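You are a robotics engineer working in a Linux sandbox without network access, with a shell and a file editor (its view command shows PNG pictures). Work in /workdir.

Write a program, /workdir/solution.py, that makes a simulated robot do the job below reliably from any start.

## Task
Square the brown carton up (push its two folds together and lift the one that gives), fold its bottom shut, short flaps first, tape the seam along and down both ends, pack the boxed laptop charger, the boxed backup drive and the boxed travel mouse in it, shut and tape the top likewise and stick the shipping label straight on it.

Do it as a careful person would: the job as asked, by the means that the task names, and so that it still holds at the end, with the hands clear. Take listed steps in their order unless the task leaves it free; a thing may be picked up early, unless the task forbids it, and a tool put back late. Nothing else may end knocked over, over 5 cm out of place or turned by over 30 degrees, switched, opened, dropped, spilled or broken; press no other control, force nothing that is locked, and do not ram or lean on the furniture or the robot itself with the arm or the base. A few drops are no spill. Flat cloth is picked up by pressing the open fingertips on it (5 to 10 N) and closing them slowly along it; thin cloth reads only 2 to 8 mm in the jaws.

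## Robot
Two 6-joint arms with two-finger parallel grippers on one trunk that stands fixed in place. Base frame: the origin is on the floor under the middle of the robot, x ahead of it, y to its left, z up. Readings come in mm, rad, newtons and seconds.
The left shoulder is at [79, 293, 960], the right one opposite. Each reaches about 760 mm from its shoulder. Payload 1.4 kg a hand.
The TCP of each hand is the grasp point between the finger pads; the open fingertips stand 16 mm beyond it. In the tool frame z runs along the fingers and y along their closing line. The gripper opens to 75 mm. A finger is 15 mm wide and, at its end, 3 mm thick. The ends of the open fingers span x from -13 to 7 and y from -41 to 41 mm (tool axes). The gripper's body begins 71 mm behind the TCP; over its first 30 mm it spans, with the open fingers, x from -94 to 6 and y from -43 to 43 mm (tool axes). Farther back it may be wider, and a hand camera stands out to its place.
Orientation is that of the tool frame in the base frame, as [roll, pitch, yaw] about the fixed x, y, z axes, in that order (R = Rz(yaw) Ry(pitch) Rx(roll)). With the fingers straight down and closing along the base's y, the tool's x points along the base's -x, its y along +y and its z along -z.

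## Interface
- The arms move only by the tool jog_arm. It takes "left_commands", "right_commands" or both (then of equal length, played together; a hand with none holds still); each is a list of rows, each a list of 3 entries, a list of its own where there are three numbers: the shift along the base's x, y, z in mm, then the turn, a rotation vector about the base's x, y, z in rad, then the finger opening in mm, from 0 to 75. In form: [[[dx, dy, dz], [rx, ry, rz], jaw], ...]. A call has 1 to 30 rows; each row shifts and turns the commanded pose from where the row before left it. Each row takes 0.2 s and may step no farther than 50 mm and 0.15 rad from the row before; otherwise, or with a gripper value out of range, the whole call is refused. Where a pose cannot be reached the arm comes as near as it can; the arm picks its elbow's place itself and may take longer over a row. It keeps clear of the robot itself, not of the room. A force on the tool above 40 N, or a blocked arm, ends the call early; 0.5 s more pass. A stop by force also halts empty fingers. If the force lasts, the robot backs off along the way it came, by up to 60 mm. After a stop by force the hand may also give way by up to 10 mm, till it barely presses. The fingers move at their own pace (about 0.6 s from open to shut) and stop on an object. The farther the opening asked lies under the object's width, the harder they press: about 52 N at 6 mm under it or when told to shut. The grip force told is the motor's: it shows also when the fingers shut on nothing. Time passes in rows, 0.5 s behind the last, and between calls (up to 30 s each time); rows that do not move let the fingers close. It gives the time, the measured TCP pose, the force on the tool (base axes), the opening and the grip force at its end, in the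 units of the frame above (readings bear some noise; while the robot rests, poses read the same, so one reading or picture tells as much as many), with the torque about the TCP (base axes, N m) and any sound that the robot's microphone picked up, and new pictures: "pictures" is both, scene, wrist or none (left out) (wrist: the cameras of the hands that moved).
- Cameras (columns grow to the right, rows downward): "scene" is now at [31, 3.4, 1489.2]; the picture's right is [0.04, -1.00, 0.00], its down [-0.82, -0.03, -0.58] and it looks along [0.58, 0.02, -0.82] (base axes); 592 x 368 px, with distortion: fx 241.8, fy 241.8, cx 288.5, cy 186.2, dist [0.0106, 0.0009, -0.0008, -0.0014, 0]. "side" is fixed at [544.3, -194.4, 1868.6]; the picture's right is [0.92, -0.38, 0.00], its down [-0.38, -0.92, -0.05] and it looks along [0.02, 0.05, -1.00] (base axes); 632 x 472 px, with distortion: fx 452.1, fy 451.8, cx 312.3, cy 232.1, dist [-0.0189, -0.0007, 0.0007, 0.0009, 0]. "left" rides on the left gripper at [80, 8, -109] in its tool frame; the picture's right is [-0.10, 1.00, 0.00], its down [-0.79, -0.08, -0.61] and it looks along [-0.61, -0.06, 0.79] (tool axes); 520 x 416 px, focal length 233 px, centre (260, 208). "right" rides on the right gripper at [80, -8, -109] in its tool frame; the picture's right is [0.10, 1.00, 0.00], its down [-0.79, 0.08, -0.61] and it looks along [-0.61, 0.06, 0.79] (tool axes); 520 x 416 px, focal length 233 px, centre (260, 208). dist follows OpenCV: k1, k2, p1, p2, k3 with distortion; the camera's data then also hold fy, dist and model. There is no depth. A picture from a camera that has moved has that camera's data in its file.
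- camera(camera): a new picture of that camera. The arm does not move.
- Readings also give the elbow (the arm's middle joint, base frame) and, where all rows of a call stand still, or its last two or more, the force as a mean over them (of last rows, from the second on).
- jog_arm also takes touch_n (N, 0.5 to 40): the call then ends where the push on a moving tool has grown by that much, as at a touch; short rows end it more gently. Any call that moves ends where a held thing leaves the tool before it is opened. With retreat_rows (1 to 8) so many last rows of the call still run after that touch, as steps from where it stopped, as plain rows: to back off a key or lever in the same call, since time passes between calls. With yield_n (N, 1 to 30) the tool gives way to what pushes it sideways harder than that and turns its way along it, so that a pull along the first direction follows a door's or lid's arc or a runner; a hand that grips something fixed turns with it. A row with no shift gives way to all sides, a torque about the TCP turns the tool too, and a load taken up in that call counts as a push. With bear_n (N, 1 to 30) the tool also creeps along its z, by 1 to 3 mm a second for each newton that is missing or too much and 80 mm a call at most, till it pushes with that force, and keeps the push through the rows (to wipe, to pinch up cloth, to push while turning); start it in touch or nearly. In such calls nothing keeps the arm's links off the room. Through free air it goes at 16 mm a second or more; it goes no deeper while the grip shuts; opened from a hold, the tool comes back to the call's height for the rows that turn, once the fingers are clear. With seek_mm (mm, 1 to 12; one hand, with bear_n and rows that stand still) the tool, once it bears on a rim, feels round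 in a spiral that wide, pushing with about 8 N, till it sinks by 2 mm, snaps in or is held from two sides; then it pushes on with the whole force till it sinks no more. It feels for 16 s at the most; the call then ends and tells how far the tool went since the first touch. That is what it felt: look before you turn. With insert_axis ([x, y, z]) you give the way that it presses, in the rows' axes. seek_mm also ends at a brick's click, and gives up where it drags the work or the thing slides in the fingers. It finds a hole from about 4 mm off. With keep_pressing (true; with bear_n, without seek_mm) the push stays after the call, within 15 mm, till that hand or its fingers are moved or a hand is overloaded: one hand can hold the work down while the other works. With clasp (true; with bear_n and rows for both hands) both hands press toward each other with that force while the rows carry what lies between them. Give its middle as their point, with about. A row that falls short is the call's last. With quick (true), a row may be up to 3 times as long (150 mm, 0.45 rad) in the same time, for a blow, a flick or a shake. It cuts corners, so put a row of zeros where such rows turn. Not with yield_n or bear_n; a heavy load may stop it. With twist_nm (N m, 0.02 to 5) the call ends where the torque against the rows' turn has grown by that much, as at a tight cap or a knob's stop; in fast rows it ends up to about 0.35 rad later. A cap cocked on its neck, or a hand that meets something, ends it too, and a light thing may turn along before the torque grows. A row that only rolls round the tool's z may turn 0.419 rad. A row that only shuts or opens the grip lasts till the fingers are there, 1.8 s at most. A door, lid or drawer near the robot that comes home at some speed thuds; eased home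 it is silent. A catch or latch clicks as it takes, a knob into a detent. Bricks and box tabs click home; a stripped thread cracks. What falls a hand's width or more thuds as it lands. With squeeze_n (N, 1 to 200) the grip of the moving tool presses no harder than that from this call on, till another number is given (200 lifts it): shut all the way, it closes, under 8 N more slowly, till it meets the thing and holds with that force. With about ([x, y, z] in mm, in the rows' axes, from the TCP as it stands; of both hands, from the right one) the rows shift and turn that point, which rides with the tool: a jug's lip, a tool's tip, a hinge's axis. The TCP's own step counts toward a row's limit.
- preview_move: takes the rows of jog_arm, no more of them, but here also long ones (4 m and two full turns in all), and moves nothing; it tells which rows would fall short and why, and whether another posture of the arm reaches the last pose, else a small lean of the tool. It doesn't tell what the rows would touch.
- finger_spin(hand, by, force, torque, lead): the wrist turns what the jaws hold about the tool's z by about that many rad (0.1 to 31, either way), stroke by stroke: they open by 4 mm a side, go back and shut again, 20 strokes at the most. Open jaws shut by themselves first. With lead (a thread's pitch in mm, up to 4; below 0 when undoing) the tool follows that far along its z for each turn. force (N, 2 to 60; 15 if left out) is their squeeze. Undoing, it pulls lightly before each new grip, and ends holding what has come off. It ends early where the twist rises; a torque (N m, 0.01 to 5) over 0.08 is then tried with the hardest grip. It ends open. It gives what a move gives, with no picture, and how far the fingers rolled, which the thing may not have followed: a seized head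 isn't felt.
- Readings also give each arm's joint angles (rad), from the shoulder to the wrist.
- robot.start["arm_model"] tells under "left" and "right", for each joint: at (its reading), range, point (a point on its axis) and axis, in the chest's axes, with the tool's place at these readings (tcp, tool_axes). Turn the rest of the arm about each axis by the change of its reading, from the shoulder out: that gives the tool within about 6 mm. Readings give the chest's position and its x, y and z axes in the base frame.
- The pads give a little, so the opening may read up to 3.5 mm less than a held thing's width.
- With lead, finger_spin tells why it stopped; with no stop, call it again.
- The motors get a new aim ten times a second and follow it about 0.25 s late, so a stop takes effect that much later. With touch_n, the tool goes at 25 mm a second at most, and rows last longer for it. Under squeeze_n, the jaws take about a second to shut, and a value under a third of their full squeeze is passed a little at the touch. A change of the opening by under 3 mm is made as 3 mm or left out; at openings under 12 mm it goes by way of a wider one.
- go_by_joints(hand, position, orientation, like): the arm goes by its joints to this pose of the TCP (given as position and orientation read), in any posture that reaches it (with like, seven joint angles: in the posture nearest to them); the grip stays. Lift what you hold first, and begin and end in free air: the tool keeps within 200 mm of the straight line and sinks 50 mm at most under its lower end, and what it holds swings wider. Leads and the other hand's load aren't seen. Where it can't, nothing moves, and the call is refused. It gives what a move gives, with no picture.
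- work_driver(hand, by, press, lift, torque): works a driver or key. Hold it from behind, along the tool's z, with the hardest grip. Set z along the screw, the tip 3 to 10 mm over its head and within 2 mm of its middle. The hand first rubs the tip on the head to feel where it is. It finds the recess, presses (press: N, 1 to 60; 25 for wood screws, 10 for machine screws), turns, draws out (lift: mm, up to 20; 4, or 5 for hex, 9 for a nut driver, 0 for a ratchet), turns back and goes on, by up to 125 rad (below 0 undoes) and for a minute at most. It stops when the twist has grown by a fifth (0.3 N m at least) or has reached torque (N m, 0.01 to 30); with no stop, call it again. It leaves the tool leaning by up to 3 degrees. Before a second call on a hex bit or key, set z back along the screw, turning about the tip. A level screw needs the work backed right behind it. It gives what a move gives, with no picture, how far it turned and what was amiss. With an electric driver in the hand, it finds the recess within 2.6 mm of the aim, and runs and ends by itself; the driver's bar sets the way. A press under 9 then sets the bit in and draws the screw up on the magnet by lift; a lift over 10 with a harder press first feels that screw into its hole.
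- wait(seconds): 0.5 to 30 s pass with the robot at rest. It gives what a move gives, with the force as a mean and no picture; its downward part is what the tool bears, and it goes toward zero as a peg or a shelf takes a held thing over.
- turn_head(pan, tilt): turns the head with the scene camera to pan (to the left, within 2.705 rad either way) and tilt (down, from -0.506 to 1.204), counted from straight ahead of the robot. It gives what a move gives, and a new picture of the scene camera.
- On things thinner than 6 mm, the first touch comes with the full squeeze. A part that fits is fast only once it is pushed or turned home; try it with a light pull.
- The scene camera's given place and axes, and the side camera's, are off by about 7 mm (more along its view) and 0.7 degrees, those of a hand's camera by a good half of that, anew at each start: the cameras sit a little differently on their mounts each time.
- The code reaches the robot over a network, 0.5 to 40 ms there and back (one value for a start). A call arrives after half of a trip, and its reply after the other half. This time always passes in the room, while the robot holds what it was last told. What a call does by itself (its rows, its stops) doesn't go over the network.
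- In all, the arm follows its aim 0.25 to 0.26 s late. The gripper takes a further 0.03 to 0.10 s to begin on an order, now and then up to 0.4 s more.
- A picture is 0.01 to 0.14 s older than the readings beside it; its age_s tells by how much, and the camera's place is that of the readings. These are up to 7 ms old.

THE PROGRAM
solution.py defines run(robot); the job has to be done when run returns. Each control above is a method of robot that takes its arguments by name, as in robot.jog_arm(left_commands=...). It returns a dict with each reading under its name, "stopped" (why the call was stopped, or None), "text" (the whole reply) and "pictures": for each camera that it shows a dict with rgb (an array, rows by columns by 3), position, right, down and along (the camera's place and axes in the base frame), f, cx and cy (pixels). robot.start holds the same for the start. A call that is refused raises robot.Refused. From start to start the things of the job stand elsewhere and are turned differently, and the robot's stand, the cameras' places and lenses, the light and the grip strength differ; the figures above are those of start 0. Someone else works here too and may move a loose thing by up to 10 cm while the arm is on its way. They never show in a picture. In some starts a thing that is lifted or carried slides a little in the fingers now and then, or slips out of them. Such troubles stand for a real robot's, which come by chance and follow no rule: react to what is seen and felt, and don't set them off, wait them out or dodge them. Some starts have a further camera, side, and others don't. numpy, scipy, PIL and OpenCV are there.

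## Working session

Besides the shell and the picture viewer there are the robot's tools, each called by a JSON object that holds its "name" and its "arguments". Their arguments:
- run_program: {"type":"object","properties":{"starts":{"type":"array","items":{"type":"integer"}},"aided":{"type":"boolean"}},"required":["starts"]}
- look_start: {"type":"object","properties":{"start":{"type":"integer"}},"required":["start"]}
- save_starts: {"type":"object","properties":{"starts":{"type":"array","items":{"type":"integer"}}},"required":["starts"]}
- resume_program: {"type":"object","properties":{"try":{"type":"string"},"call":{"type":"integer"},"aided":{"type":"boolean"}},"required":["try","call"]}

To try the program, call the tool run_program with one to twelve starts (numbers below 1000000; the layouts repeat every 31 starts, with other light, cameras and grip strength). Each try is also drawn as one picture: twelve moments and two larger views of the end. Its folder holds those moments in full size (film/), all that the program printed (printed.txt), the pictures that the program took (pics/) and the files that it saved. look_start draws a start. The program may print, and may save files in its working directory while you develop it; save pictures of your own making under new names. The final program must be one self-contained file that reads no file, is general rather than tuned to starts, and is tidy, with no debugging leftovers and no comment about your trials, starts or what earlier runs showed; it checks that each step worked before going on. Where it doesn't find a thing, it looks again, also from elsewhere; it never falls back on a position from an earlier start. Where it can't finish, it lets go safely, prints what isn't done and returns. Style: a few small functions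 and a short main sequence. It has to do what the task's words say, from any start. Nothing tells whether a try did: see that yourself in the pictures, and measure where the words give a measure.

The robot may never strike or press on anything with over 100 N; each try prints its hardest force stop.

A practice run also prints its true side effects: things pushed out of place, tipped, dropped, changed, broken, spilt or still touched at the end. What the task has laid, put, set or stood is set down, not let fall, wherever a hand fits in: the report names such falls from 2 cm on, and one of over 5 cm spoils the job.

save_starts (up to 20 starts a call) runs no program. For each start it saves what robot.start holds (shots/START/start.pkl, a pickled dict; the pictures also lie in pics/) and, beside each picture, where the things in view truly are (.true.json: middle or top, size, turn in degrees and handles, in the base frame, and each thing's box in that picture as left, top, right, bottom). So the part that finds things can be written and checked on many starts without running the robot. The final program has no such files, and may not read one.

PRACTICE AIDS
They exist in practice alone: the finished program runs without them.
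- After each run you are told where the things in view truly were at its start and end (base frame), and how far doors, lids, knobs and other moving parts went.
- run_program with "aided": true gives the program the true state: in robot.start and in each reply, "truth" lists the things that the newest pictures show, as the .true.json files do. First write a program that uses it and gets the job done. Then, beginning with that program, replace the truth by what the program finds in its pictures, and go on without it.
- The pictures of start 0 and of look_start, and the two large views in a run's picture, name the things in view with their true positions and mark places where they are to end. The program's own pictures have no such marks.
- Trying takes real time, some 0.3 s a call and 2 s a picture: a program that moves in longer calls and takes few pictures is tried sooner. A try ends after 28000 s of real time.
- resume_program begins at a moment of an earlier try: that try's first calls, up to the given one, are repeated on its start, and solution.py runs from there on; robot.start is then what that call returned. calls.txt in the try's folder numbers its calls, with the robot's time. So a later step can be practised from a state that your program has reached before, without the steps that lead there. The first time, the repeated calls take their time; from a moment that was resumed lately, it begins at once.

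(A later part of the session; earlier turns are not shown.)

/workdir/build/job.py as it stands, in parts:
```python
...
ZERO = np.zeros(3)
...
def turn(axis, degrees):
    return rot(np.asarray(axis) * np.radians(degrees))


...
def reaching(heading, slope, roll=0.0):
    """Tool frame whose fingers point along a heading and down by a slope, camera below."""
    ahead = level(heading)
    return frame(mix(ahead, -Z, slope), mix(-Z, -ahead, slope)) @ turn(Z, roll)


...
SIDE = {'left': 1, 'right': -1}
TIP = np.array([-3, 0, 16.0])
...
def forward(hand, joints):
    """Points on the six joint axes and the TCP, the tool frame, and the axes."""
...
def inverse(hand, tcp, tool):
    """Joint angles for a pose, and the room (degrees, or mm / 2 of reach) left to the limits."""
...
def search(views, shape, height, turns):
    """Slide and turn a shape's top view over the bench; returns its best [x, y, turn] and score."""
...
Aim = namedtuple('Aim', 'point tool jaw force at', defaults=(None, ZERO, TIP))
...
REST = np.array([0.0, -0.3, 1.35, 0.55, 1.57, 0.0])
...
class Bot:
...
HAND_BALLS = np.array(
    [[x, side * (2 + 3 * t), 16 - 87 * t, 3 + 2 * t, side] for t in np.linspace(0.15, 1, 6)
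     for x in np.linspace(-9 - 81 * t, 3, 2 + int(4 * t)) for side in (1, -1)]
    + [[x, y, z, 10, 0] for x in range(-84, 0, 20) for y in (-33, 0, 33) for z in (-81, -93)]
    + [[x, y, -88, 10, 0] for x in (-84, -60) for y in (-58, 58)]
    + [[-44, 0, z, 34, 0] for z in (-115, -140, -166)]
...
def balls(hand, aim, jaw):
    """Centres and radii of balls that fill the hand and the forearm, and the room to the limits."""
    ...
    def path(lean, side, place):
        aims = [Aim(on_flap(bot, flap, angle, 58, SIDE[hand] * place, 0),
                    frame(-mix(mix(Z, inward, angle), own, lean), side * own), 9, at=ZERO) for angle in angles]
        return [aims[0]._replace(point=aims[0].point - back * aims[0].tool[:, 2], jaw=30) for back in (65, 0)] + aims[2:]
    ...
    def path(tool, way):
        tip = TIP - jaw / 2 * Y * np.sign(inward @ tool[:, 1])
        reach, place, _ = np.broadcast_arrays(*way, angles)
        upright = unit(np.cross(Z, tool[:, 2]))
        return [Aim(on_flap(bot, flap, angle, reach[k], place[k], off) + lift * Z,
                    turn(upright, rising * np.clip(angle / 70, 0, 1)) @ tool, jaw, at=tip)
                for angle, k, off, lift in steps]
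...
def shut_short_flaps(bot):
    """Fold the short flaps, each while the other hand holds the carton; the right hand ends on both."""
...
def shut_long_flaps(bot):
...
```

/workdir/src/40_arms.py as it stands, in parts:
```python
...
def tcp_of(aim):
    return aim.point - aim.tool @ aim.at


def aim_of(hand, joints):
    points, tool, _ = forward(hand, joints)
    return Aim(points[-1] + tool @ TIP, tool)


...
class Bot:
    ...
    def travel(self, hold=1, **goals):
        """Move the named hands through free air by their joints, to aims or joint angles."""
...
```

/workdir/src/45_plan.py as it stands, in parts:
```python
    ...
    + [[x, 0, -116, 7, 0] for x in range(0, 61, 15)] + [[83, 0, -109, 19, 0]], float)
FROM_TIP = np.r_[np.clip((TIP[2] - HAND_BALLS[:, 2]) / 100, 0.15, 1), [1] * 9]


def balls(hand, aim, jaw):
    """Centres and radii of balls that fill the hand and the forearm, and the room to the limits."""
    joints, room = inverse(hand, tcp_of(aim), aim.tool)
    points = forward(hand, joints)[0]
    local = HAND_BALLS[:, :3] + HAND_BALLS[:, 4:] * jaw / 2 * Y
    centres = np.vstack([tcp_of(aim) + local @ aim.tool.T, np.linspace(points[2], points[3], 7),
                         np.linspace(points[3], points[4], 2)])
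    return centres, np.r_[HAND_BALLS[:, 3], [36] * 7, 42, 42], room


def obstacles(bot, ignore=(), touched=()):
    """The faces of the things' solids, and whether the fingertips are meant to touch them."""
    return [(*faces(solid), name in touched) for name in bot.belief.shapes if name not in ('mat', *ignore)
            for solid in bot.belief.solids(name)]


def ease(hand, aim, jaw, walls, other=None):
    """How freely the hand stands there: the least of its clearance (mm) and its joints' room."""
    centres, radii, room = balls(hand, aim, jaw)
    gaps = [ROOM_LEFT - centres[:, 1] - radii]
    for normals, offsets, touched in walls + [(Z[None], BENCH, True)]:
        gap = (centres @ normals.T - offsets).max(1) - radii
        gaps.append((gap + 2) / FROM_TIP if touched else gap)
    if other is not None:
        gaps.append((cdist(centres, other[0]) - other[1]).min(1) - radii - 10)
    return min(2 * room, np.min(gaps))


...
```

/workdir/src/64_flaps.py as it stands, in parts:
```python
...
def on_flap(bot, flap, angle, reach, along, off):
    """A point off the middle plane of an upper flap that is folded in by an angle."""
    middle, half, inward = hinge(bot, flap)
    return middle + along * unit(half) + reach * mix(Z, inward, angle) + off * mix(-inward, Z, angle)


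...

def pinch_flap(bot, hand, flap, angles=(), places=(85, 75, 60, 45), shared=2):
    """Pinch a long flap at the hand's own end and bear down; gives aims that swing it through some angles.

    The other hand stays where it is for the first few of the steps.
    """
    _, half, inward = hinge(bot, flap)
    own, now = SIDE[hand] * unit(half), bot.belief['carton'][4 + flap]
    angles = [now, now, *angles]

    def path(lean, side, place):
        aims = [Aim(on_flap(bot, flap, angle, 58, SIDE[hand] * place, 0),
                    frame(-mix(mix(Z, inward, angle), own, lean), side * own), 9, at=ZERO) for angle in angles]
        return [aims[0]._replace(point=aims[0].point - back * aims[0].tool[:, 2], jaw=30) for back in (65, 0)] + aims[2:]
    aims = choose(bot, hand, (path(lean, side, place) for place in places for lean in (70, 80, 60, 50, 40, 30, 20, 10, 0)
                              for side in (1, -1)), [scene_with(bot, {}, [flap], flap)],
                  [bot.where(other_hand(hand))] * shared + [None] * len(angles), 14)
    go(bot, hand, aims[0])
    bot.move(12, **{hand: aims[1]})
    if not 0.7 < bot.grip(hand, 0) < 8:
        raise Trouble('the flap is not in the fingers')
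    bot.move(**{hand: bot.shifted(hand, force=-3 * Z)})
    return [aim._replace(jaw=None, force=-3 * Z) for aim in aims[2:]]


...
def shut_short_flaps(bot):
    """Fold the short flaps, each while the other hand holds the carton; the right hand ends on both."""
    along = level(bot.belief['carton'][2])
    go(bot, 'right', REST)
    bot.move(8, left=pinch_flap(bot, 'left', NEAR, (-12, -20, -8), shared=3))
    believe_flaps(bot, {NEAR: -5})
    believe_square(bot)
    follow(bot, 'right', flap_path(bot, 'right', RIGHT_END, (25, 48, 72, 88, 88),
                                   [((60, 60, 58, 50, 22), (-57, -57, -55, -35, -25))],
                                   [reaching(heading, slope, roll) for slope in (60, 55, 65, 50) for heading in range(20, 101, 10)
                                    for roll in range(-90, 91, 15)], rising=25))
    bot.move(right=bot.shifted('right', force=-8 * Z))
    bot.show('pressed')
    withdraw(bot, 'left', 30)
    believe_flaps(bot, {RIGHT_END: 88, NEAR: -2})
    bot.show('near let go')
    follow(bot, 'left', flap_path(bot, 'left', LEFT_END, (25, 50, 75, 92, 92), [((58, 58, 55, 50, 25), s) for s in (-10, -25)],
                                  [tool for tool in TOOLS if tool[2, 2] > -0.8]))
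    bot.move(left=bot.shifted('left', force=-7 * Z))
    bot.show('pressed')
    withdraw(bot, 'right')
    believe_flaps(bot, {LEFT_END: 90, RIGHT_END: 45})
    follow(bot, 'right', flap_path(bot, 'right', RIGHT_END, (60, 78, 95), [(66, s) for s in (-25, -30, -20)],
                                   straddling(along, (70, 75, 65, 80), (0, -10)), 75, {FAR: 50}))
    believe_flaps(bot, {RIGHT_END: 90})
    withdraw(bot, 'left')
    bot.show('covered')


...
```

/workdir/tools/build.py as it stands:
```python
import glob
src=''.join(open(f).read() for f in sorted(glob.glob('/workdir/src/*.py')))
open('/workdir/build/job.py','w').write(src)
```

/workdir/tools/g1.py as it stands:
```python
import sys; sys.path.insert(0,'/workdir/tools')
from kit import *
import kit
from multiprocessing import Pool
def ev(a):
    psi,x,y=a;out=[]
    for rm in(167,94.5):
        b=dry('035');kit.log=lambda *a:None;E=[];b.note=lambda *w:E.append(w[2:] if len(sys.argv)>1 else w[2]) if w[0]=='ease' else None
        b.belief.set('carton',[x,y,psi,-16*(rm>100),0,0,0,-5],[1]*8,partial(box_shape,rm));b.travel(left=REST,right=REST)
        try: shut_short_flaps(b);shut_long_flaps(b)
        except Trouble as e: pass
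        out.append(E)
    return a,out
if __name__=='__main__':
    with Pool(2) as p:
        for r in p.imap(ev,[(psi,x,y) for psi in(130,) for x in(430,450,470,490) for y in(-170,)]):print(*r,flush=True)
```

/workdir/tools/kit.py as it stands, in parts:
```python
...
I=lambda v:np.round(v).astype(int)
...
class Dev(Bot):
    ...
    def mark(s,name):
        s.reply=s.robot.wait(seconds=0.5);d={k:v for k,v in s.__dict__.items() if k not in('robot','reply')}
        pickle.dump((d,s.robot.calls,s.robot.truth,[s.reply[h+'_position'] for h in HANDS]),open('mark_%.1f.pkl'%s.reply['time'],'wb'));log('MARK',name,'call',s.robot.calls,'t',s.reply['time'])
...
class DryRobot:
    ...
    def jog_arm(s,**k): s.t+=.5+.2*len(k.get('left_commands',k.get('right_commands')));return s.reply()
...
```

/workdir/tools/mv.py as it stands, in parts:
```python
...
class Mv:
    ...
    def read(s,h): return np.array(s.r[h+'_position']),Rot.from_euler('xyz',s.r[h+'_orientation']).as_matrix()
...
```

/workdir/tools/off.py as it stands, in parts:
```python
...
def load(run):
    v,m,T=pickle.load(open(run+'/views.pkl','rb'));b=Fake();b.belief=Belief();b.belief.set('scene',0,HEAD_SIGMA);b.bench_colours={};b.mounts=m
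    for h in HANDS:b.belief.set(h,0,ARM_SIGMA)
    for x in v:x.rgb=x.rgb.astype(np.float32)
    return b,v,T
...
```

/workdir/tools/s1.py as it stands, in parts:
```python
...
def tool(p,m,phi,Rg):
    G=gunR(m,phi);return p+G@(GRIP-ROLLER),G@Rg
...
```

{"name": "resume_program", "arguments": {"try": "063_start1", "call": 119, "aided": true}}

```text
start 1: the program ran to its end; ended at 279 s after 13 calls; force stops 0; side effects: carton right bottom is still touched; carton front bottom is still touched; picture: runs/068_start1/film.png
truly, at the start (base frame, mm): brown carton middle [450.0, -115.0, 742.0], turned -90.0 degrees; boxed laptop charger middle [350.0, 186.0, 757.0], turned 62.0 degrees; brown carton inside top [410.0, -115.0, 818.0], turned -90.0 degrees; boxed backup drive middle [489.0, 132.0, 752.0], turned -122.0 degrees; boxed travel mouse middle [402.0, 323.0, 758.0], turned 32.0 degrees; shipping label middle [614.0, 120.0, 815.0], turned -90.0 degrees; brown carton left bottom flap middle [370.0, -85.0, 748.0], turned to 0.0 degrees (shut 90.0, open 0.0); brown carton front bottom flap middle [366.0, -115.0, 742.0], turned to 0.0 degrees (shut 90.0, open 0.0); brown carton left wall middle [450.0, -85.0, 748.0], turned to 2.0 degrees (shut 90.0, open 0.0); brown carton back bottom flap middle [366.0, -265.0, 751.0], turned to 0.0 degrees (shut 90.0, open 0.0); brown carton back wall middle [450.0, -265.0, 751.0], turned to 178.0 degrees (shut 90.0, open 0.0); brown carton left top flap middle [530.0, -85.0, 748.0], turned to 0.0 degrees (shut 90.0, open 0.0); brown carton front top flap middle [534.0, -115.0, 742.0], turned to 0.0 degrees (shut 90.0, open 0.0); brown carton back top flap middle [534.0, -265.0, 751.0], turned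 to 0.0 degrees (shut 90.0, open 0.0); label feeder middle [640.0, 120.0, 777.0], turned -90.0 degrees
truly, at the end (base frame, mm): brown carton middle [386.0, -203.0, 861.0], turned -49.0 degrees; boxed laptop charger middle [350.0, 186.0, 757.0], turned 62.0 degrees; brown carton inside top [444.0, -153.0, 901.0], turned -49.0 degrees; boxed backup drive middle [489.0, 132.0, 752.0], turned -122.0 degrees; boxed travel mouse middle [402.0, 323.0, 758.0], turned 32.0 degrees; shipping label middle [614.0, 120.0, 815.0], turned -90.0 degrees; brown carton right bottom flap middle [492.0, -206.0, 905.0], turned to 87.3 degrees (shut 90.0, open 0.0); brown carton front bottom flap middle [385.0, -203.0, 945.0], turned to -1.3 degrees (shut 90.0, open 0.0); brown carton right wall middle [516.0, -236.0, 861.0], turned to 87.4 degrees (shut 90.0, open 0.0); brown carton left bottom flap middle [376.0, -74.0, 941.0], turned to 0.0 degrees (shut 90.0, open 0.0); brown carton left wall middle [376.0, -74.0, 861.0], turned to 87.4 degrees (shut 90.0, open 0.0); brown carton back bottom flap middle [509.0, -105.0, 945.0], turned to -6.3 degrees (shut 90.0, open 0.0); brown carton back wall middle [506.0, -108.0, 861.0], turned to 92.6 degrees (shut 90.0, open 0.0); brown carton right top flap middle [515.0, -236.0, 782.0], turned to 0.2 degrees (shut 90.0, open 0.0); brown carton front top flap middle [384.0, -204.0, 778.0], turned to -2.6 degrees (shut 90.0, open 0.0); brown carton back top flap middle [506.0, -108.0, 778.0], turned to 1.1 degrees (shut 90.0, open 0.0)
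truly, parts that move: brown carton left bottom flap turns from 90 (shut) to 0 (open) degrees: 0 at the start, 0 to 0 on the way, 0 at the end; brown carton front bottom flap turns from 90 (shut) to 0 (open) degrees: 0 at the start, -8.3 to 0 on the way, -1.3 at the end; brown carton left wall turns from 90 (shut) to 0 (open) degrees: 2 at the start, 2 to 87.4 on the way, 87.4 at the end; brown carton back bottom flap turns from 90 (shut) to 0 (open) degrees: 0 at the start, -6.3 to 0 on the way, -6.3 at the end; brown carton back wall turns from 90 (shut) to 0 (open) degrees: 178 at the start, 92.6 to 178 on the way, 92.6 at the end; brown carton left top flap turns from 90 (shut) to 0 (open) degrees: 0 at the start, 0 to 0 on the way, -0 at the end; brown carton front top flap turns from 90 (shut) to 0 (open) degrees: 0 at the start, -3.1 to 1.5 on the way, -2.6 at the end; brown carton back top flap turns from 90 (shut) to 0 (open) degrees: 0 at the start, -0.2 to 1.1 on the way, 1.1 at the end
```

```bash
cd /workdir && tools/lg 200 450 | grep -vE '^go|^pinch'
```

```text
 # ease left 14 (-49, 40, 1)
shut_shor:1129 267 l [343 -175 964] e [1 3 0] [1 0 0] F [-2 1 8] g2 
 # ease right 8 (70, 65, -15)
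follow:1114 276 r [454 -239 910] e [-19 -1 4] [0 3 -1] F [-4 0 4] g0 
 > right [382 -203 861] yaw -49 tilt 90 bbf=-6.3 fbf=-8.3 ftf=-2.7 lw=86.7 rbf=79.8 
shut_shor:1136 277 r [453 -238 907] e [-19 -1 1] [0 3 -1] F [-3 1 9] g0 
 > pressed [382 -203 861] yaw -49 tilt 90 bbf=-6.3 fbf=-8.3 ftf=-2.6 lw=87.2 rbf=83.9 
 TROUBLE a pose is out of reach ['left hand out of reach, approached as far as the arm can: row 1 (row 1: the arm would meet the other arm; short by 6 mm and 0.017 rad)'] [array([351, -184, 953])]
FAILED Trouble('a pose is out of reach') [('run', 5), ('shut_short_flaps', 1138), ('withdraw', 1081)]
 > [386 -203 861] yaw -49 tilt 90 bbf=-6.3 ftf=-2.6 lw=87.4 rbf=87.3 
```

```bash
cd /workdir && cat > solution.py <<'EOF'
import sys; sys.path.insert(0,'/workdir/tools')
from kit import *
@guard
def run(b):
    b.travel(left=REST,right=REST)
    rng=np.random.default_rng(0);out=[]
    ra=aim_of('right',np.radians([14.7,40,65,78,90,-70.5]));la=aim_of('left',np.radians([61.8,32.3,79.2,25,102.9,-0.6]))
    for rr,rj in((0,0),(90,0),(0,75)):
      b.travel(left=REST)
      b.travel(right=Aim(ra.point+20*Z,ra.tool@turn(Z,rr),rj))
      for roll,jaw in((0,30),(-90,0),(0,75)):
        s=Aim(la.point+[-30,130,20],la.tool@turn(Z,roll),jaw);b.travel(left=s)
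        for n in range(12):
            d=(np.array([30,-130,0])+rng.uniform(-1,1,3)*[70,0,70])/16
            r=b.robot.preview_move(left_commands=[[d.tolist(),[0,0,0],float(jaw)]]*30)
            out.append((b.sent['left'],b.sent['right'],jaw,rj,d,r['text']))
    pickle.dump(out,open('pv.pkl','wb'))
EOF
```

```text
(no output)
```

{"name": "resume_program", "arguments": {"try": "035_start1", "call": 97}}

```text
start 1: the program ran to its end; ended at 271 s after 124 calls; force stops 0; side effects: none; picture: runs/069_start1/film.png
truly, at the start (base frame, mm): brown carton middle [450.0, -115.0, 742.0], turned -90.0 degrees; boxed laptop charger middle [350.0, 186.0, 757.0], turned 62.0 degrees; brown carton inside top [410.0, -115.0, 818.0], turned -90.0 degrees; boxed backup drive middle [489.0, 132.0, 752.0], turned -122.0 degrees; boxed travel mouse middle [402.0, 323.0, 758.0], turned 32.0 degrees; shipping label middle [614.0, 120.0, 815.0], turned -90.0 degrees; brown carton left bottom flap middle [370.0, -85.0, 748.0], turned to 0.0 degrees (shut 90.0, open 0.0); brown carton front bottom flap middle [366.0, -115.0, 742.0], turned to 0.0 degrees (shut 90.0, open 0.0); brown carton left wall middle [450.0, -85.0, 748.0], turned to 2.0 degrees (shut 90.0, open 0.0); brown carton back bottom flap middle [366.0, -265.0, 751.0], turned to 0.0 degrees (shut 90.0, open 0.0); brown carton back wall middle [450.0, -265.0, 751.0], turned to 178.0 degrees (shut 90.0, open 0.0); brown carton left top flap middle [530.0, -85.0, 748.0], turned to 0.0 degrees (shut 90.0, open 0.0); brown carton front top flap middle [534.0, -115.0, 742.0], turned to 0.0 degrees (shut 90.0, open 0.0); brown carton back top flap middle [534.0, -265.0, 751.0], turned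 to 0.0 degrees (shut 90.0, open 0.0); label feeder middle [640.0, 120.0, 777.0], turned -90.0 degrees
truly, at the end (base frame, mm): brown carton middle [461.0, -113.0, 742.0], turned -91.0 degrees; boxed laptop charger middle [350.0, 186.0, 757.0], turned 62.0 degrees; brown carton inside top [421.0, -112.0, 818.0], turned -91.0 degrees; boxed backup drive middle [489.0, 132.0, 752.0], turned -122.0 degrees; boxed travel mouse middle [402.0, 323.0, 758.0], turned 32.0 degrees; shipping label middle [614.0, 120.0, 815.0], turned -90.0 degrees; brown carton back wall middle [460.0, -142.0, 893.0], turned to 101.1 degrees (shut 90.0, open 0.0); brown carton right wall middle [458.0, -234.0, 817.0], turned to 78.9 degrees (shut 90.0, open 0.0); brown carton back top flap middle [544.0, -143.0, 893.0], turned to -0.8 degrees (shut 90.0, open 0.0); brown carton right top flap middle [538.0, -236.0, 817.0], turned to -0.0 degrees (shut 90.0, open 0.0); brown carton back bottom flap middle [376.0, -140.0, 893.0], turned to 0.0 degrees (shut 90.0, open 0.0); brown carton right bottom flap middle [378.0, -232.0, 817.0], turned to -0.0 degrees (shut 90.0, open 0.0); brown carton left bottom flap middle [383.0, -19.0, 818.0], turned to 0.0 degrees (shut 90.0, open 0.0); brown carton left wall middle [463.0, -20.0, 818.0], turned to 78.9 degrees (shut 90.0, open 0.0); brown carton front top flap middle [545.0, -115.0, 743.0], turned to 1.3 degrees (shut 90.0, open 0.0); brown carton front bottom flap middle [377.0, -111.0, 742.0], turned to 0.0 degrees (shut 90.0, open 0.0)
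truly, parts that move: brown carton left bottom flap turns from 90 (shut) to 0 (open) degrees: 0 at the start, 0 to 0 on the way, 0 at the end; brown carton front bottom flap turns from 90 (shut) to 0 (open) degrees: 0 at the start, 0 to 0 on the way, 0 at the end; brown carton left wall turns from 90 (shut) to 0 (open) degrees: 2 at the start, 2 to 78.9 on the way, 78.9 at the end; brown carton back bottom flap turns from 90 (shut) to 0 (open) degrees: 0 at the start, 0 to 0 on the way, 0 at the end; brown carton back wall turns from 90 (shut) to 0 (open) degrees: 178 at the start, 101.1 to 178 on the way, 101.1 at the end; brown carton left top flap turns from 90 (shut) to 0 (open) degrees: 0 at the start, 0 to 1.2 on the way, 1.2 at the end; brown carton front top flap turns from 90 (shut) to 0 (open) degrees: 0 at the start, 0 to 1.3 on the way, 1.3 at the end; brown carton back top flap turns from 90 (shut) to 0 (open) degrees: 0 at the start, -0.8 to 0 on the way, -0.8 at the end
```

```bash
cd /workdir && cat > /tmp/d.py <<'EOF'
import sys,re; sys.path.insert(0,'/workdir/tools')
from kit import *
O=pickle.load(open('/workdir/runs/069_start1/pv.pkl','rb'))
for z,((lp,lt),(rp,rt),lj,rj,d,t) in enumerate(O):
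    m=re.search(r'\(row (\d+): ([^;]*);',t)
    if not m or 'meet' not in m[2]: continue
    k=int(m[1])
    A=balls('left',Aim(lp+d*(k-.5),lt,at=ZERO),lj);B=balls('right',Aim(rp,rt,at=ZERO),rj)
    D=cdist(A[0],B[0])-A[1][:,None]-B[1];i,j=np.unravel_index(D.argmin(),D.shape);n=len(HAND_BALLS)
    f=lambda i:I(HAND_BALLS[i,:3]).tolist() if i<n else 'arm%d'%(i-n)
    i2,j2=np.unravel_index(D[:,n:].argmin(),D[:,n:].shape)
    if z%12<7:print(z//12,round(D.min()),f(i),f(j),'| arm',round(D[:,n:].min()),f(i2),j2,I(d*k))
EOF
python3 /tmp/d.py
```

```text
0 42 [-84, -58, -88] arm0 | arm 42 [-84, -58, -88] 0 [ -31 -106   47]
0 20 [-49, 3, -27] [-60, 58, -88] | arm 29 [-84, 58, -88] 8 [  53 -154    7]
0 -12 arm8 [-60, 58, -88] | arm 52 arm8 8 [ 131 -187 -100]
0 -1 [-35, 3, -12] [-60, 58, -88] | arm 22 [-84, 58, -88] 8 [  80 -130   32]
0 53 [-84, -58, -88] arm0 | arm 53 [-84, -58, -88] 0 [ -14 -122    5]
1 -5 [-60, -58, -88] arm4 | arm -5 [-60, -58, -88] 4 [  40 -187   87]
1 -21 [-84, -58, -88] arm8 | arm -21 [-84, -58, -88] 8 [ 116 -179   24]
1 50 [-60, -58, -88] arm2 | arm 50 [-60, -58, -88] 2 [ -34 -154   48]
1 32 [-84, -33, -81] [-60, 58, -88] | arm 54 arm8 1 [  11 -211  -11]
2 32 [-49, 3, -27] [-84, 58, -88] | arm 55 [-84, -58, -88] 1 [  20 -122    0]
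2 20 [-84, -58, -88] arm1 | arm 20 [-84, -58, -88] 1 [  17 -114   61]
2 -10 [-35, 3, -12] [-84, 33, -93] | arm 5 [-90, 5, -71] 8 [  93 -130   36]
2 22 [-35, 3, -12] [-84, 58, -88] | arm 26 [-84, -58, -88] 1 [  28 -122   38]
2 36 [-35, 3, -12] [-84, 58, -88] | arm 41 [-84, -58, -88] 1 [  16 -114   26]
2 -11 [-35, 3, -12] [-84, 33, -93] | arm 7 [-90, 5, -71] 8 [  90 -130   32]
2 -16 arm8 [-60, 58, -88] | arm 49 arm8 8 [ 135 -195 -102]
3 24 [-90, -5, -71] arm0 | arm 24 [-90, -5, -71] 0 [ -41 -154   19]
3 88 arm8 arm0 | arm 88 arm8 0 [ -52 -187  -97]
3 78 [-84, 58, -88] [83, 0, -109] | arm 80 [-84, 0, -93] 0 [ -40 -171  -80]
3 29 [-84, -58, -88] arm0 | arm 29 [-84, -58, -88] 0 [   8 -130   65]
3 25 [-90, 5, -71] [83, 0, -109] | arm 54 [-84, -58, -88] 0 [  44 -146  -41]
3 -2 [-84, 0, -93] [83, 0, -109] | arm 61 arm8 2 [ 116 -179  -72]
4 -13 [-23, -3, -27] [83, 0, -109] | arm 2 [83, 0, -109] 0 [  83 -211   46]
4 41 [-60, -58, -88] arm0 | arm 41 [-60, -58, -88] 0 [ -51 -211  -16]
4 6 [-35, -3, -12] [83, 0, -109] | arm 11 [-4, -33, -81] 1 [  44 -203   60]
5 -2 [-84, 0, -93] [83, 0, -109] | arm 55 arm8 2 [ 116 -187  -72]
5 41 [-84, -58, -88] arm0 | arm 41 [-84, -58, -88] 0 [  14 -122    8]
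5 35 [-84, -58, -88] arm0 | arm 35 [-84, -58, -88] 0 [  41 -130    4]
5 28 [-90, -5, -71] arm1 | arm 28 [-90, -5, -71] 1 [  31 -122   63]
5 15 [-90, -5, -71] arm1 | arm 15 [-90, -5, -71] 1 [  42 -138   41]
6 -6 [-84, -33, -93] arm3 | arm -6 [-84, -33, -93] 3 [  87 -138   61]
6 44 [-84, -58, -88] arm0 | arm 44 [-84, -58, -88] 0 [ -24 -106   42]
6 9 [-35, 3, -12] [-60, 58, -88] | arm 20 [-84, -33, -93] 2 [  58 -138   31]
6 33 [-84, -58, -88] arm1 | arm 33 [-84, -58, -88] 1 [  21 -114   35]
6 72 arm8 arm0 | arm 72 arm8 0 [ -34 -162  -53]
7 -14 [-60, -58, -88] [-44, 0, -140] | arm -8 [-60, -58, -88] 8 [ 130 -171   -3]
7 -7 [-35, 3, -12] [-60, 58, -88] | arm 6 [-84, -58, -88] 8 [  81 -179   58]
7 32 [-90, -5, -71] [-84, 58, -88] | arm 41 [-60, -58, -88] 3 [  17 -203    9]
7 -4 [-64, -33, -93] [-62, 4, -41] | arm 57 [-84, -58, -88] 8 [ 104 -211  -82]
8 9 [-21, 2, 3] [-35, 3, -12] | arm 28 arm8 2 [  55 -179  -21]
8 59 [-84, -33, -93] arm0 | arm 59 [-84, -33, -93] 0 [ -32 -138  -11]
8 -7 [-21, 2, 3] [-84, 33, -81] | arm 6 [-76, 4, -56] 8 [  91 -130   45]
8 -9 [-64, 0, -81] [-23, 3, -27] | arm 53 arm8 8 [ 123 -187  -93]
8 -6 [-21, 2, 3] [-84, 58, -88] | arm 5 [-84, -58, -88] 2 [  63 -138   48]
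8 -16 [-84, -58, -88] arm1 | arm -16 [-84, -58, -88] 1 [  39 -146   78]
```

```bash
cd /workdir && cat > /tmp/d.py <<'EOF'
import sys,re; sys.path.insert(0,'/workdir/tools')
from kit import *
O=pickle.load(open('/workdir/runs/069_start1/pv.pkl','rb'))+pickle.load(open('/workdir/runs/067_start1/pv.pkl','rb'))
n=len(HAND_BALLS);fing=HAND_BALLS[:,4]!=0;cam=(HAND_BALLS[:,0]>=0)&(HAND_BALLS[:,2]<-100);rack=abs(HAND_BALLS[:,1])==58;mot=HAND_BALLS[:,3]==34
def parts(h,p,t,j):
    C,R,room=balls(h,Aim(p,t,at=ZERO),j);P=forward(h,inverse(h,p,t)[0])[0];z=lambda k:np.zeros(k)
    body=~(fing|cam|rack|mot)
    return dict(fing=(C[:n][fing],R[:n][fing]),body=(C[:n][body],R[:n][body]),cam=(C[:n][cam],R[:n][cam]),mot=(C[:n][mot],R[:n][mot]),wrist=(np.linspace(P[3],P[4],4),z(4)),fore=(np.linspace(P[2],P[3],12),z(12)),upper=(np.linspace(P[1],P[2],12),z(12))),room
ok=[];bad=[]
for (lp,lt),(rp,rt),lj,rj,d,t in O:
    m=re.search(r'\(row (\d+): ([^;]*);',t);k=int(m[1]) if m else 31;B,_=parts('right',rp,rt,rj)
    def f(k):
        A,room=parts('left',lp+d*k,lt,lj);return [[(cdist(a[0],b[0])-a[1][:,None]-b[1]).min() for b in B.values()] for a in A.values()]
    if m and 'meet' in m[2]: bad.append(f(k));ok+=[f(j) for j in range(0,k-2)]
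    else: ok+=[f(j) for j in range(0,k-3,2)]
ok=np.array(ok);bad=np.array(bad);T=ok.min(0);N=list(B);print(N);print(I(T))
from collections import Counter
E=bad-T;print(Counter((N[i//7],N[i%7]) for i in E.reshape(len(E),-1).argmin(1)));print(np.sort(I(E.reshape(len(E),-1).min(1))))
EOF
python3 /tmp/d.py
```

```text
['fing', 'body', 'cam', 'mot', 'wrist', 'fore', 'upper']
[[ -7  -9  -5   1  57  42  74]
 [-11  -7 -14   7  63  46  72]
 [  8  21  16  44 117  57  51]
 [  8  13  14  38  87  76 102]
 [ 70  61  66  82 139 120 127]
 [129 108 125 123 160 121 128]
 [324 320 294 323 357 344 342]]
Counter({('mot', 'upper'): 21, ('body', 'upper'): 9, ('mot', 'fore'): 9, ('fing', 'upper'): 8, ('body', 'wrist'): 6, ('wrist', 'fore'): 5, ('cam', 'upper'): 3, ('fing', 'wrist'): 3, ('fore', 'body'): 2, ('mot', 'wrist'): 2, ('mot', 'cam'): 2, ('fore', 'fing'): 2, ('fore', 'mot'): 1, ('fing', 'cam'): 1, ('cam', 'fore'): 1, ('mot', 'mot'): 1, ('body', 'fore'): 1, ('fore', 'cam'): 1, ('wrist', 'cam'): 1, ('wrist', 'body'): 1, ('mot', 'body'): 1, ('fing', 'mot'): 1, ('wrist', 'wrist'): 1, ('cam', 'cam'): 1})
[-29 -28 -28 -28 -26 -26 -26 -26 -25 -24 -24 -23 -23 -23 -23 -22 -21 -20 -20 -20 -19 -19 -19 -18 -17 -16 -16 -16 -16 -16 -14 -14 -14 -14 -13 -13 -13 -13 -12 -11 -11 -11 -11 -10  -7  -6  -5  -4  -3
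  -3  -2  -2  -2  -1  -1   0   0   1   2   2   3   5   5   6   6   6   6   6   7   9  10  12  13  13  14  15  18  18  19  20  20  20  21  23]
```

```bash
cd /workdir && python3 - <<'EOF'
p='src/45_plan.py';s=open(p).read()
a=s.index('def balls');b=s.index('def obstacles')
s=s[:a]+'''def balls(hand, aim, jaw):
    """Centres of balls that fill the hand and the arm, and the room to the joints' limits."""
    joints, room = inverse(hand, tcp_of(aim), aim.tool)
    points = forward(hand, joints)[0]
    local = HAND_BALLS[:, :3] + HAND_BALLS[:, 4:] * jaw / 2 * Y
    return np.vstack([tcp_of(aim) + local @ aim.tool.T, np.linspace(points[4], points[3], 2),
                      np.linspace(points[3], points[2], 7), np.linspace(points[2], points[1], 5)]), room


'''+s[b:]
s=s.replace("FROM_TIP = np.r_[np.clip((TIP[2] - HAND_BALLS[:, 2]) / 100, 0.15, 1), [1] * 9]\n",
"""RADII = np.r_[HAND_BALLS[:, 3], [42] * 2, [36] * 12]
BERTHS = np.r_[HAND_BALLS[:, 3] + 4, [54] * 2, [48] * 7, [80] * 5]
FROM_TIP = np.r_[np.clip((TIP[2] - HAND_BALLS[:, 2]) / 100, 0.15, 1), [1] * 14]
""")
s=s.replace("centres, radii, room = balls(hand, aim, jaw)","centres, room = balls(hand, aim, jaw)").replace("- radii\n","- RADII\n").replace("- radii]","- RADII]")
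s=s.replace("(cdist(centres, other[0]) - other[1]).min(1) - radii - 10","(cdist(centres, other[0]) - BERTHS).min(1) - BERTHS")
open(p,'w').write(s)
p='src/64_flaps.py';s=open(p).read()
s=s.replace("on_flap(bot, flap, angle, 58, SIDE[hand] * place, 0)","on_flap(bot, flap, angle, reach, SIDE[hand] * place, 0)").replace("places=(85, 75, 60, 45), shared=2)","reach=58, shared=2)").replace("for place in places for","for place in (85, 75, 65, 55) for")
s=s.replace("(-12, -20, -8), shared=3)","(-12, -20, -8), 65, 3)")
s=s.replace("[((60, 60, 58, 50, 22), (-57, -57, -55, -35, -25))]","[((60, 60, 55, 45, 22), (-57, -57, -55, -45, -35))]")
open(p,'w').write(s)
EOF
grep -n "radii\|RADII" src/45_plan.py; python3 tools/build.py; sed -i 's/for psi in(130,) for x in(430,450,470,490) for y in(-170,)/for psi in(120,130) for x in(430,470) for y in(-130,-170,-210)/' tools/g1.py;  OMP_NUM_THREADS=1 python3 tools/g1.py
```

```text
12:RADII = np.r_[HAND_BALLS[:, 3], [42] * 2, [36] * 12]
35:    gaps = [ROOM_LEFT - centres[:, 1] - RADII]
37:        gap = (centres @ normals.T - offsets).max(1) - RADII
(120, 430, -130) [[14, 10, 20, 7, 3, 15, 20, 3, 20], [14, 12, 20, 7, -4]]
(120, 430, -170) [[14, 10, 20, 7, 3, 15, 20, 3, 20], [14, 10, 20, 7, 3, 15, 20, 3, 12]]
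(120, 430, -210) [[14, 9, 20, 7, 3, 15, 20, 3, 20], [14, 10, 20, 7, 3, 15, 20, 3, 10]]
(120, 470, -130) [[14, 9, 20, 7, 3, 15, 20, 3, 20], [14, 10, 20, 7, 1, 15, 20, 3, 20]]
(120, 470, -170) [[14, 9, 20, 7, 3, 15, 20, 3, 20], [14, 10, 20, 7, 3, 15, 20, 3, 20]]
(120, 470, -210) [[14, 9, 20, 7, 3, 15, 20, 3, 20], [14, 10, 20, 7, 3, 15, 20, 3, 2]]
(130, 430, -130) [[14, 9, 20, 7, 3, 15, 20, 3, 18], [14, 10, 20, 7, 0, 15, 20, 3, 18]]
(130, 430, -170) [[14, 9, 20, 7, 3, 15, 20, 3, 18], [14, 10, 20, 7, 3, 15, 20, 3, 18]]
(130, 430, -210) [[13, 8, 20, 7, 3, 15, 20, 3, 13], [14, 10, 20, 7, 3, 15, 20, 3, 18]]
(130, 470, -130) [[14, 6, 20, 7, 3, 15, 20, 3, 18], [14, 10, 20, 7, 3, 15, 20, 3, 18]]
(130, 470, -170) [[14, 8, 20, 7, 3, 15, 20, 3, 18], [14, 10, 20, 7, 3, 15, 20, 3, 18]]
(130, 470, -210) [[13, 8, 20, 7, 3, 15, 20, 3, 18], [14, 9, 20, 7, 3, 15, 20, 3, 13]]
```

{"name": "resume_program", "arguments": {"try": "063_start1", "call": 119, "aided": true}}

```text
start 1: the program ran to its end; ended at 316 s after 124 calls; force stops 0; side effects: carton front bottom is still touched; picture: runs/070_start1/film.png
truly, at the start (base frame, mm): brown carton middle [450.0, -115.0, 742.0], turned -90.0 degrees; boxed laptop charger middle [350.0, 186.0, 757.0], turned 62.0 degrees; brown carton inside top [410.0, -115.0, 818.0], turned -90.0 degrees; boxed backup drive middle [489.0, 132.0, 752.0], turned -122.0 degrees; boxed travel mouse middle [402.0, 323.0, 758.0], turned 32.0 degrees; shipping label middle [614.0, 120.0, 815.0], turned -90.0 degrees; brown carton left bottom flap middle [370.0, -85.0, 748.0], turned to 0.0 degrees (shut 90.0, open 0.0); brown carton front bottom flap middle [366.0, -115.0, 742.0], turned to 0.0 degrees (shut 90.0, open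 0.0); brown carton left wall middle [450.0, -85.0, 748.0], turned to 2.0 degrees (shut 90.0, open 0.0); brown carton back bottom flap middle [366.0, -265.0, 751.0], turned to 0.0 degrees (shut 90.0, open 0.0); brown carton back wall middle [450.0, -265.0, 751.0], turned to 178.0 degrees (shut 90.0, open 0.0); brown carton left top flap middle [530.0, -85.0, 748.0], turned to 0.0 degrees (shut 90.0, open 0.0); brown carton front top flap middle [534.0, -115.0, 742.0], turned to 0.0 degrees (shut 90.0, open 0.0); brown carton back top flap middle [534.0, -265.0, 751.0], turned to 0.0 degrees (shut 90.0, open 0.0); label feeder middle [640.0, 120.0, 777.0], turned -90.0 degrees
truly, at the end (base frame, mm): brown carton middle [403.0, -211.0, 861.0], turned -66.0 degrees; boxed laptop charger middle [350.0, 186.0, 757.0], turned 62.0 degrees; brown carton inside top [472.0, -179.0, 901.0], turned -66.0 degrees; boxed backup drive middle [489.0, 132.0, 752.0], turned -122.0 degrees; boxed travel mouse middle [402.0, 323.0, 758.0], turned 32.0 degrees; shipping label middle [614.0, 120.0, 815.0], turned -90.0 degrees; brown carton front bottom flap middle [402.0, -211.0, 945.0], turned to -0.0 degrees (shut 90.0, open 0.0); brown carton right bottom flap middle [521.0, -290.0, 941.0], turned to -0.9 degrees (shut 90.0, open 0.0); brown carton back bottom flap middle [556.0, -172.0, 945.0], turned to -7.3 degrees (shut 90.0, open 0.0); brown carton right wall middle [521.0, -290.0, 861.0], turned to 79.1 degrees (shut 90.0, open 0.0); brown carton back wall middle [552.0, -174.0, 861.0], turned to 100.9 degrees (shut 90.0, open 0.0); brown carton left bottom flap middle [433.0, -95.0, 941.0], turned to 0.0 degrees (shut 90.0, open 0.0); brown carton left wall middle [433.0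, -95.0, 861.0], turned to 79.1 degrees (shut 90.0, open 0.0); brown carton right top flap middle [521.0, -290.0, 782.0], turned to 0.2 degrees (shut 90.0, open 0.0); brown carton front top flap middle [403.0, -211.0, 778.0], turned to 1.2 degrees (shut 90.0, open 0.0); brown carton back top flap middle [552.0, -174.0, 778.0], turned to -0.3 degrees (shut 90.0, open 0.0)
truly, parts that move: brown carton left bottom flap turns from 90 (shut) to 0 (open) degrees: 0 at the start, 0 to 0 on the way, 0 at the end; brown carton front bottom flap turns from 90 (shut) to 0 (open) degrees: 0 at the start, 0 to 0 on the way, -0 at the end; brown carton left wall turns from 90 (shut) to 0 (open) degrees: 2 at the start, 2 to 79.1 on the way, 79.1 at the end; brown carton back bottom flap turns from 90 (shut) to 0 (open) degrees: 0 at the start, -7.3 to 0 on the way, -7.3 at the end; brown carton back wall turns from 90 (shut) to 0 (open) degrees: 178 at the start, 100.9 to 178 on the way, 100.9 at the end; brown carton left top flap turns from 90 (shut) to 0 (open) degrees: 0 at the start, 0 to 0 on the way, -0 at the end; brown carton front top flap turns from 90 (shut) to 0 (open) degrees: 0 at the start, 0 to 1.5 on the way, 1.2 at the end; brown carton back top flap turns from 90 (shut) to 0 (open) degrees: 0 at the start, -0.3 to 0 on the way, -0.3 at the end
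```

```bash
cd /workdir && head -c 300 solution.py
```

```text
import sys; sys.path.insert(0,'/workdir/tools')
from kit import *
@guard
def run(b):
    b.travel(left=REST,right=REST)
    rng=np.random.default_rng(0);out=[]
    ra=aim_of('right',np.radians([14.7,40,65,78,90,-70.5]));la=aim_of('left',np.radians([61.8,32.3,79.2,25,102.9,-0.6]))
    for rr,rj in((0
```

```bash
cd /workdir && cat > tools/sol <<'EOF'
#!/bin/bash
# tools/sol < body  -> solution.py
cd /workdir; { echo "import sys; sys.path.insert(0,'/workdir/tools')"; echo "from kit import *"; echo "@guard"; echo "def run(b):"; sed 's/^/    /'; } > solution.py; python3 tools/build.py; python3 -m py_compile solution.py build/job.py
EOF
chmod +x tools/sol; tools/sol <<'EOF'
shut_short_flaps(b);b.mark('shorts')
shut_long_flaps(b);b.mark('shut')
EOF
```

```text
(no output)
```

{"name": "resume_program", "arguments": {"try": "063_start1", "call": 119, "aided": true}}

```text
start 1: the program ran to its end; ended at 276 s after 11 calls; force stops 0; side effects: carton right bottom is still touched; carton front bottom is still touched; picture: runs/071_start1/film.png
truly, at the start (base frame, mm): brown carton middle [450.0, -115.0, 742.0], turned -90.0 degrees; boxed laptop charger middle [350.0, 186.0, 757.0], turned 62.0 degrees; brown carton inside top [410.0, -115.0, 818.0], turned -90.0 degrees; boxed backup drive middle [489.0, 132.0, 752.0], turned -122.0 degrees; boxed travel mouse middle [402.0, 323.0, 758.0], turned 32.0 degrees; shipping label middle [614.0, 120.0, 815.0], turned -90.0 degrees; brown carton left bottom flap middle [370.0, -85.0, 748.0], turned to 0.0 degrees (shut 90.0, open 0.0); brown carton front bottom flap middle [366.0, -115.0, 742.0], turned to 0.0 degrees (shut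 90.0, open 0.0); brown carton left wall middle [450.0, -85.0, 748.0], turned to 2.0 degrees (shut 90.0, open 0.0); brown carton back bottom flap middle [366.0, -265.0, 751.0], turned to 0.0 degrees (shut 90.0, open 0.0); brown carton back wall middle [450.0, -265.0, 751.0], turned to 178.0 degrees (shut 90.0, open 0.0); brown carton left top flap middle [530.0, -85.0, 748.0], turned to 0.0 degrees (shut 90.0, open 0.0); brown carton front top flap middle [534.0, -115.0, 742.0], turned to 0.0 degrees (shut 90.0, open 0.0); brown carton back top flap middle [534.0, -265.0, 751.0], turned to 0.0 degrees (shut 90.0, open 0.0); label feeder middle [640.0, 120.0, 777.0], turned -90.0 degrees
truly, at the end (base frame, mm): brown carton middle [381.0, -204.0, 861.0], turned -49.0 degrees; boxed laptop charger middle [350.0, 186.0, 757.0], turned 62.0 degrees; brown carton inside top [439.0, -153.0, 901.0], turned -49.0 degrees; boxed backup drive middle [489.0, 132.0, 752.0], turned -122.0 degrees; boxed travel mouse middle [402.0, 323.0, 758.0], turned 32.0 degrees; shipping label middle [614.0, 120.0, 815.0], turned -90.0 degrees; brown carton right bottom flap middle [488.0, -207.0, 908.0], turned to 82.1 degrees (shut 90.0, open 0.0); brown carton front bottom flap middle [377.0, -207.0, 945.0], turned to -8.1 degrees (shut 90.0, open 0.0); brown carton right wall middle [512.0, -237.0, 861.0], turned to 87.1 degrees (shut 90.0, open 0.0); brown carton left bottom flap middle [372.0, -75.0, 941.0], turned to 0.0 degrees (shut 90.0, open 0.0); brown carton back bottom flap middle [505.0, -107.0, 945.0], turned to -5.3 degrees (shut 90.0, open 0.0); brown carton left wall middle [372.0, -75.0, 861.0], turned to 87.1 degrees (shut 90.0, open 0.0); brown carton back wall middle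 [502.0, -109.0, 861.0], turned to 92.9 degrees (shut 90.0, open 0.0); brown carton right top flap middle [511.0, -237.0, 782.0], turned to 0.2 degrees (shut 90.0, open 0.0); brown carton front top flap middle [380.0, -204.0, 778.0], turned to -2.1 degrees (shut 90.0, open 0.0); brown carton back top flap middle [502.0, -109.0, 778.0], turned to -0.0 degrees (shut 90.0, open 0.0)
truly, parts that move: brown carton left bottom flap turns from 90 (shut) to 0 (open) degrees: 0 at the start, 0 to 0 on the way, 0 at the end; brown carton front bottom flap turns from 90 (shut) to 0 (open) degrees: 0 at the start, -8.1 to 0 on the way, -8.1 at the end; brown carton left wall turns from 90 (shut) to 0 (open) degrees: 2 at the start, 2 to 87.1 on the way, 87.1 at the end; brown carton back bottom flap turns from 90 (shut) to 0 (open) degrees: 0 at the start, -5.3 to 0 on the way, -5.3 at the end; brown carton back wall turns from 90 (shut) to 0 (open) degrees: 178 at the start, 92.9 to 178 on the way, 92.9 at the end; brown carton left top flap turns from 90 (shut) to 0 (open) degrees: 0 at the start, 0 to 0 on the way, -0 at the end; brown carton front top flap turns from 90 (shut) to 0 (open) degrees: 0 at the start, -3.3 to 1.5 on the way, -2.1 at the end; brown carton back top flap turns from 90 (shut) to 0 (open) degrees: 0 at the start, -0.2 to 0 on the way, -0 at the end
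```

```bash
cd /workdir && tools/lg 200 250 | grep -vE '^go|^pinch'
```

```text
 # ease left 14 (-49, 50, 1)
shut_shor:1130 266 l [337 -169 972] e [2 2 1] [1 -1 0] F [1 -2 7] g2 
 # ease right 8 (70, 65, -15)
follow:1115 275 r [448 -241 908] e [-17 3 2] [0 3 -1] F [-5 1 5] g0 
 > right [381 -204 861] yaw -49 tilt 90 bbf=-5.3 fbf=-8.1 ftf=-2.1 lw=87.1 rbf=82.1 
 TROUBLE a pose is out of reach ['right hand out of reach, approached as far as the arm can: row 1 (row 1: the arm would meet the other arm; short by 3 mm and 0.017 rad)'] [array([450, -242, 907])]
FAILED Trouble('a pose is out of reach') [('run', 5), ('shut_short_flaps', 1137), ('move', 635)]
 > [381 -204 861] yaw -49 tilt 90 bbf=-5.3 fbf=-8.1 ftf=-2.1 lw=87.1 rbf=82.1 
```

```bash
cd /workdir && cat > tools/parts.py <<'EOF'
import sys,re; sys.path.insert(0,'/workdir/tools')
from kit import *
n=len(HAND_BALLS);fing=HAND_BALLS[:,4]!=0;cam=(HAND_BALLS[:,0]>=0)&(HAND_BALLS[:,2]<-100);rack=abs(HAND_BALLS[:,1])==58;mot=HAND_BALLS[:,3]==34
def parts(h,q,j):
    C,room=balls(h,aim_of(h,q),j);P=forward(h,q)[0];z=lambda k:np.zeros(k);R=RADII
    body=~(fing|cam|rack|mot)
    return dict(fing=(C[:n][fing],R[:n][fing]),body=(C[:n][body],R[:n][body]),cam=(C[:n][cam],R[:n][cam]),mot=(C[:n][mot],R[:n][mot]),wrist=(np.linspace(P[3],P[4],4),z(4)),fore=(np.linspace(P[2],P[3],12),z(12)),upper=(np.linspace(P[1],P[2],12),z(12)))
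for run in sys.argv[1:]:
    Q=np.loadtxt(glob.glob('/workdir/runs/%s*/q.txt'%run)[0])
    l=[q for q in Q if q[0]==1][-1][1:7];r=[q for q in Q if q[0]==0][-1][1:7]
    A,B=parts('left',l,0),parts('right',r,0);print(list(A))
    print(I([[(cdist(a[0],b[0])-a[1][:,None]-b[1]).min() for b in B.values()] for a in A.values()]))
EOF
python3 tools/parts.py 071 068
```

```text
['fing', 'body', 'cam', 'mot', 'wrist', 'fore', 'upper']
[[106  73 119  83 120 101 160]
 [117  76 117  69 103  90 123]
 [183 147 209 163 200 166 186]
 [143 104 152 106 141  93 120]
 [220 180 225 171 204 128 154]
 [280 241 284 219 239 159 175]
 [462 432 505 439 468 402 403]]
['fing', 'body', 'cam', 'mot', 'wrist', 'fore', 'upper']
[[108  79 127  92 134 103 150]
 [125  85 127  82 118  96 117]
 [185 151 215 169 212 179 191]
 [149 111 161 119 155 108 129]
 [225 186 237 187 221 146 163]
 [283 245 297 236 264 181 190]
 [491 461 533 467 494 424 424]]
```

```bash
cd /workdir && tools/sol <<'EOF'
b.travel(left=REST,right=REST)
a=Aim(np.array([740,250,1050.]),reaching(0,20),30);b.travel(left=a);log(inverse('left',tcp_of(a),a.tool)[1])
def j(rows):
    r=b.robot.jog_arm(left_commands=[[[x,0,0],[0,0,0],30] for x in rows],pictures='none');log(rows,r['left_position'],r['stopped'],[l for l in r['text'].split('\n') if 'reach' in l])
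j([0]);j([20]*6);j([0]);j([-20]*6);j([20]*9+[-20]*9);j([0])
EOF
```

```text
(no output)
```

{"name": "resume_program", "arguments": {"try": "035_start1", "call": 97}}

```text
start 1: the program ran to its end; ended at 223 s after 8 calls; force stops 0; side effects: none; picture: runs/072_start1/film.png
truly, at the start (base frame, mm): brown carton middle [450.0, -115.0, 742.0], turned -90.0 degrees; boxed laptop charger middle [350.0, 186.0, 757.0], turned 62.0 degrees; brown carton inside top [410.0, -115.0, 818.0], turned -90.0 degrees; boxed backup drive middle [489.0, 132.0, 752.0], turned -122.0 degrees; boxed travel mouse middle [402.0, 323.0, 758.0], turned 32.0 degrees; shipping label middle [614.0, 120.0, 815.0], turned -90.0 degrees; brown carton left bottom flap middle [370.0, -85.0, 748.0], turned to 0.0 degrees (shut 90.0, open 0.0); brown carton front bottom flap middle [366.0, -115.0, 742.0], turned to 0.0 degrees (shut 90.0, open 0.0); brown carton left wall middle [450.0, -85.0, 748.0], turned to 2.0 degrees (shut 90.0, open 0.0); brown carton back bottom flap middle [366.0, -265.0, 751.0], turned to 0.0 degrees (shut 90.0, open 0.0); brown carton back wall middle [450.0, -265.0, 751.0], turned to 178.0 degrees (shut 90.0, open 0.0); brown carton left top flap middle [530.0, -85.0, 748.0], turned to 0.0 degrees (shut 90.0, open 0.0); brown carton front top flap middle [534.0, -115.0, 742.0], turned to 0.0 degrees (shut 90.0, open 0.0); brown carton back top flap middle [534.0, -265.0, 751.0], turned to 0.0 degrees (shut 90.0, open 0.0); label feeder middle [640.0, 120.0, 777.0], turned -90.0 degrees
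truly, at the end (base frame, mm): brown carton middle [461.0, -113.0, 742.0], turned -91.0 degrees; boxed laptop charger middle [350.0, 186.0, 757.0], turned 62.0 degrees; brown carton inside top [421.0, -112.0, 818.0], turned -91.0 degrees; boxed backup drive middle [489.0, 132.0, 752.0], turned -122.0 degrees; boxed travel mouse middle [402.0, 323.0, 758.0], turned 32.0 degrees; shipping label middle [614.0, 120.0, 815.0], turned -90.0 degrees; teal staff t-shirt middle [792.0, 332.0, 784.0], its own corners (two of the hem, then the upper outer ends) [[698.0, 324.0, 743.0], [802.0, 351.0, 742.0], [711.0, 203.0, 752.0], [723.0, 392.0, 741.0]], the middle of its top edge [902.0, 300.0, 745.0], 12% lying open; label feeder middle [640.0, 120.0, 777.0], turned -90.0 degrees; brown carton left top flap middle [543.0, -23.0, 818.0], turned to 1.2 degrees (shut 90.0, open 0.0)
truly, parts that move: brown carton left bottom flap turns from 90 (shut) to 0 (open) degrees: 0 at the start, 0 to 0 on the way, 0 at the end; brown carton front bottom flap turns from 90 (shut) to 0 (open) degrees: 0 at the start, 0 to 0 on the way, 0 at the end; brown carton left wall turns from 90 (shut) to 0 (open) degrees: 2 at the start, 2 to 78.9 on the way, 78.9 at the end; brown carton back bottom flap turns from 90 (shut) to 0 (open) degrees: 0 at the start, 0 to 0 on the way, 0 at the end; brown carton back wall turns from 90 (shut) to 0 (open) degrees: 178 at the start, 101.1 to 178 on the way, 101.1 at the end; brown carton left top flap turns from 90 (shut) to 0 (open) degrees: 0 at the start, 0 to 1.2 on the way, 1.2 at the end; brown carton front top flap turns from 90 (shut) to 0 (open) degrees: 0 at the start, 0 to 0 on the way, 0 at the end; brown carton back top flap turns from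 90 (shut) to 0 (open) degrees: 0 at the start, -0.8 to 0 on the way, -0.8 at the end
```

```bash
cd /workdir && tools/lg 200 350 | grep -vE '^go|^pinch'
```

```text
run:5 213 l [440 300 1332] e [0 0 -6] [1 1 0] F [1 1 1] g75 
run:5 213 r [436 -298 1330] e [-3 1 -8] [-1 1 0] F [0 0 0] g75 
run:6 216 l [739 251 1052] e [-1 1 2] [0 0 -1] F [-3 0 -1] g30 
14.947883159544205
[0] [730.6, 256.2, 1044.5] None []
[20, 20, 20, 20, 20, 20] [753, 257.2, 1044.1] None ['left hand out of reach, approached as far as the arm can: row 2 (row 2: the arm is stretched; short by 22 mm and 0 rad)']
[0] [752.6, 257.2, 1044] None []
[-20, -20, -20, -20, -20, -20] [628.4, 256.7, 1038.5] None []
[20, 20, 20, 20, 20, 20, 20, 20, 20, -20, -20, -20, -20, -20, -20, -20, -20, -20] [754.8, 257.6, 1038.5] None ['left hand out of reach, approached as far as the arm can: row 7 (row 7: the arm is stretched; short by 17 mm and 0 rad)']
[0] [749.8, 258.3, 1032.5] stopped in row 1 (left hand): the arm was blocked; the commanded pose is now the measured one []
```

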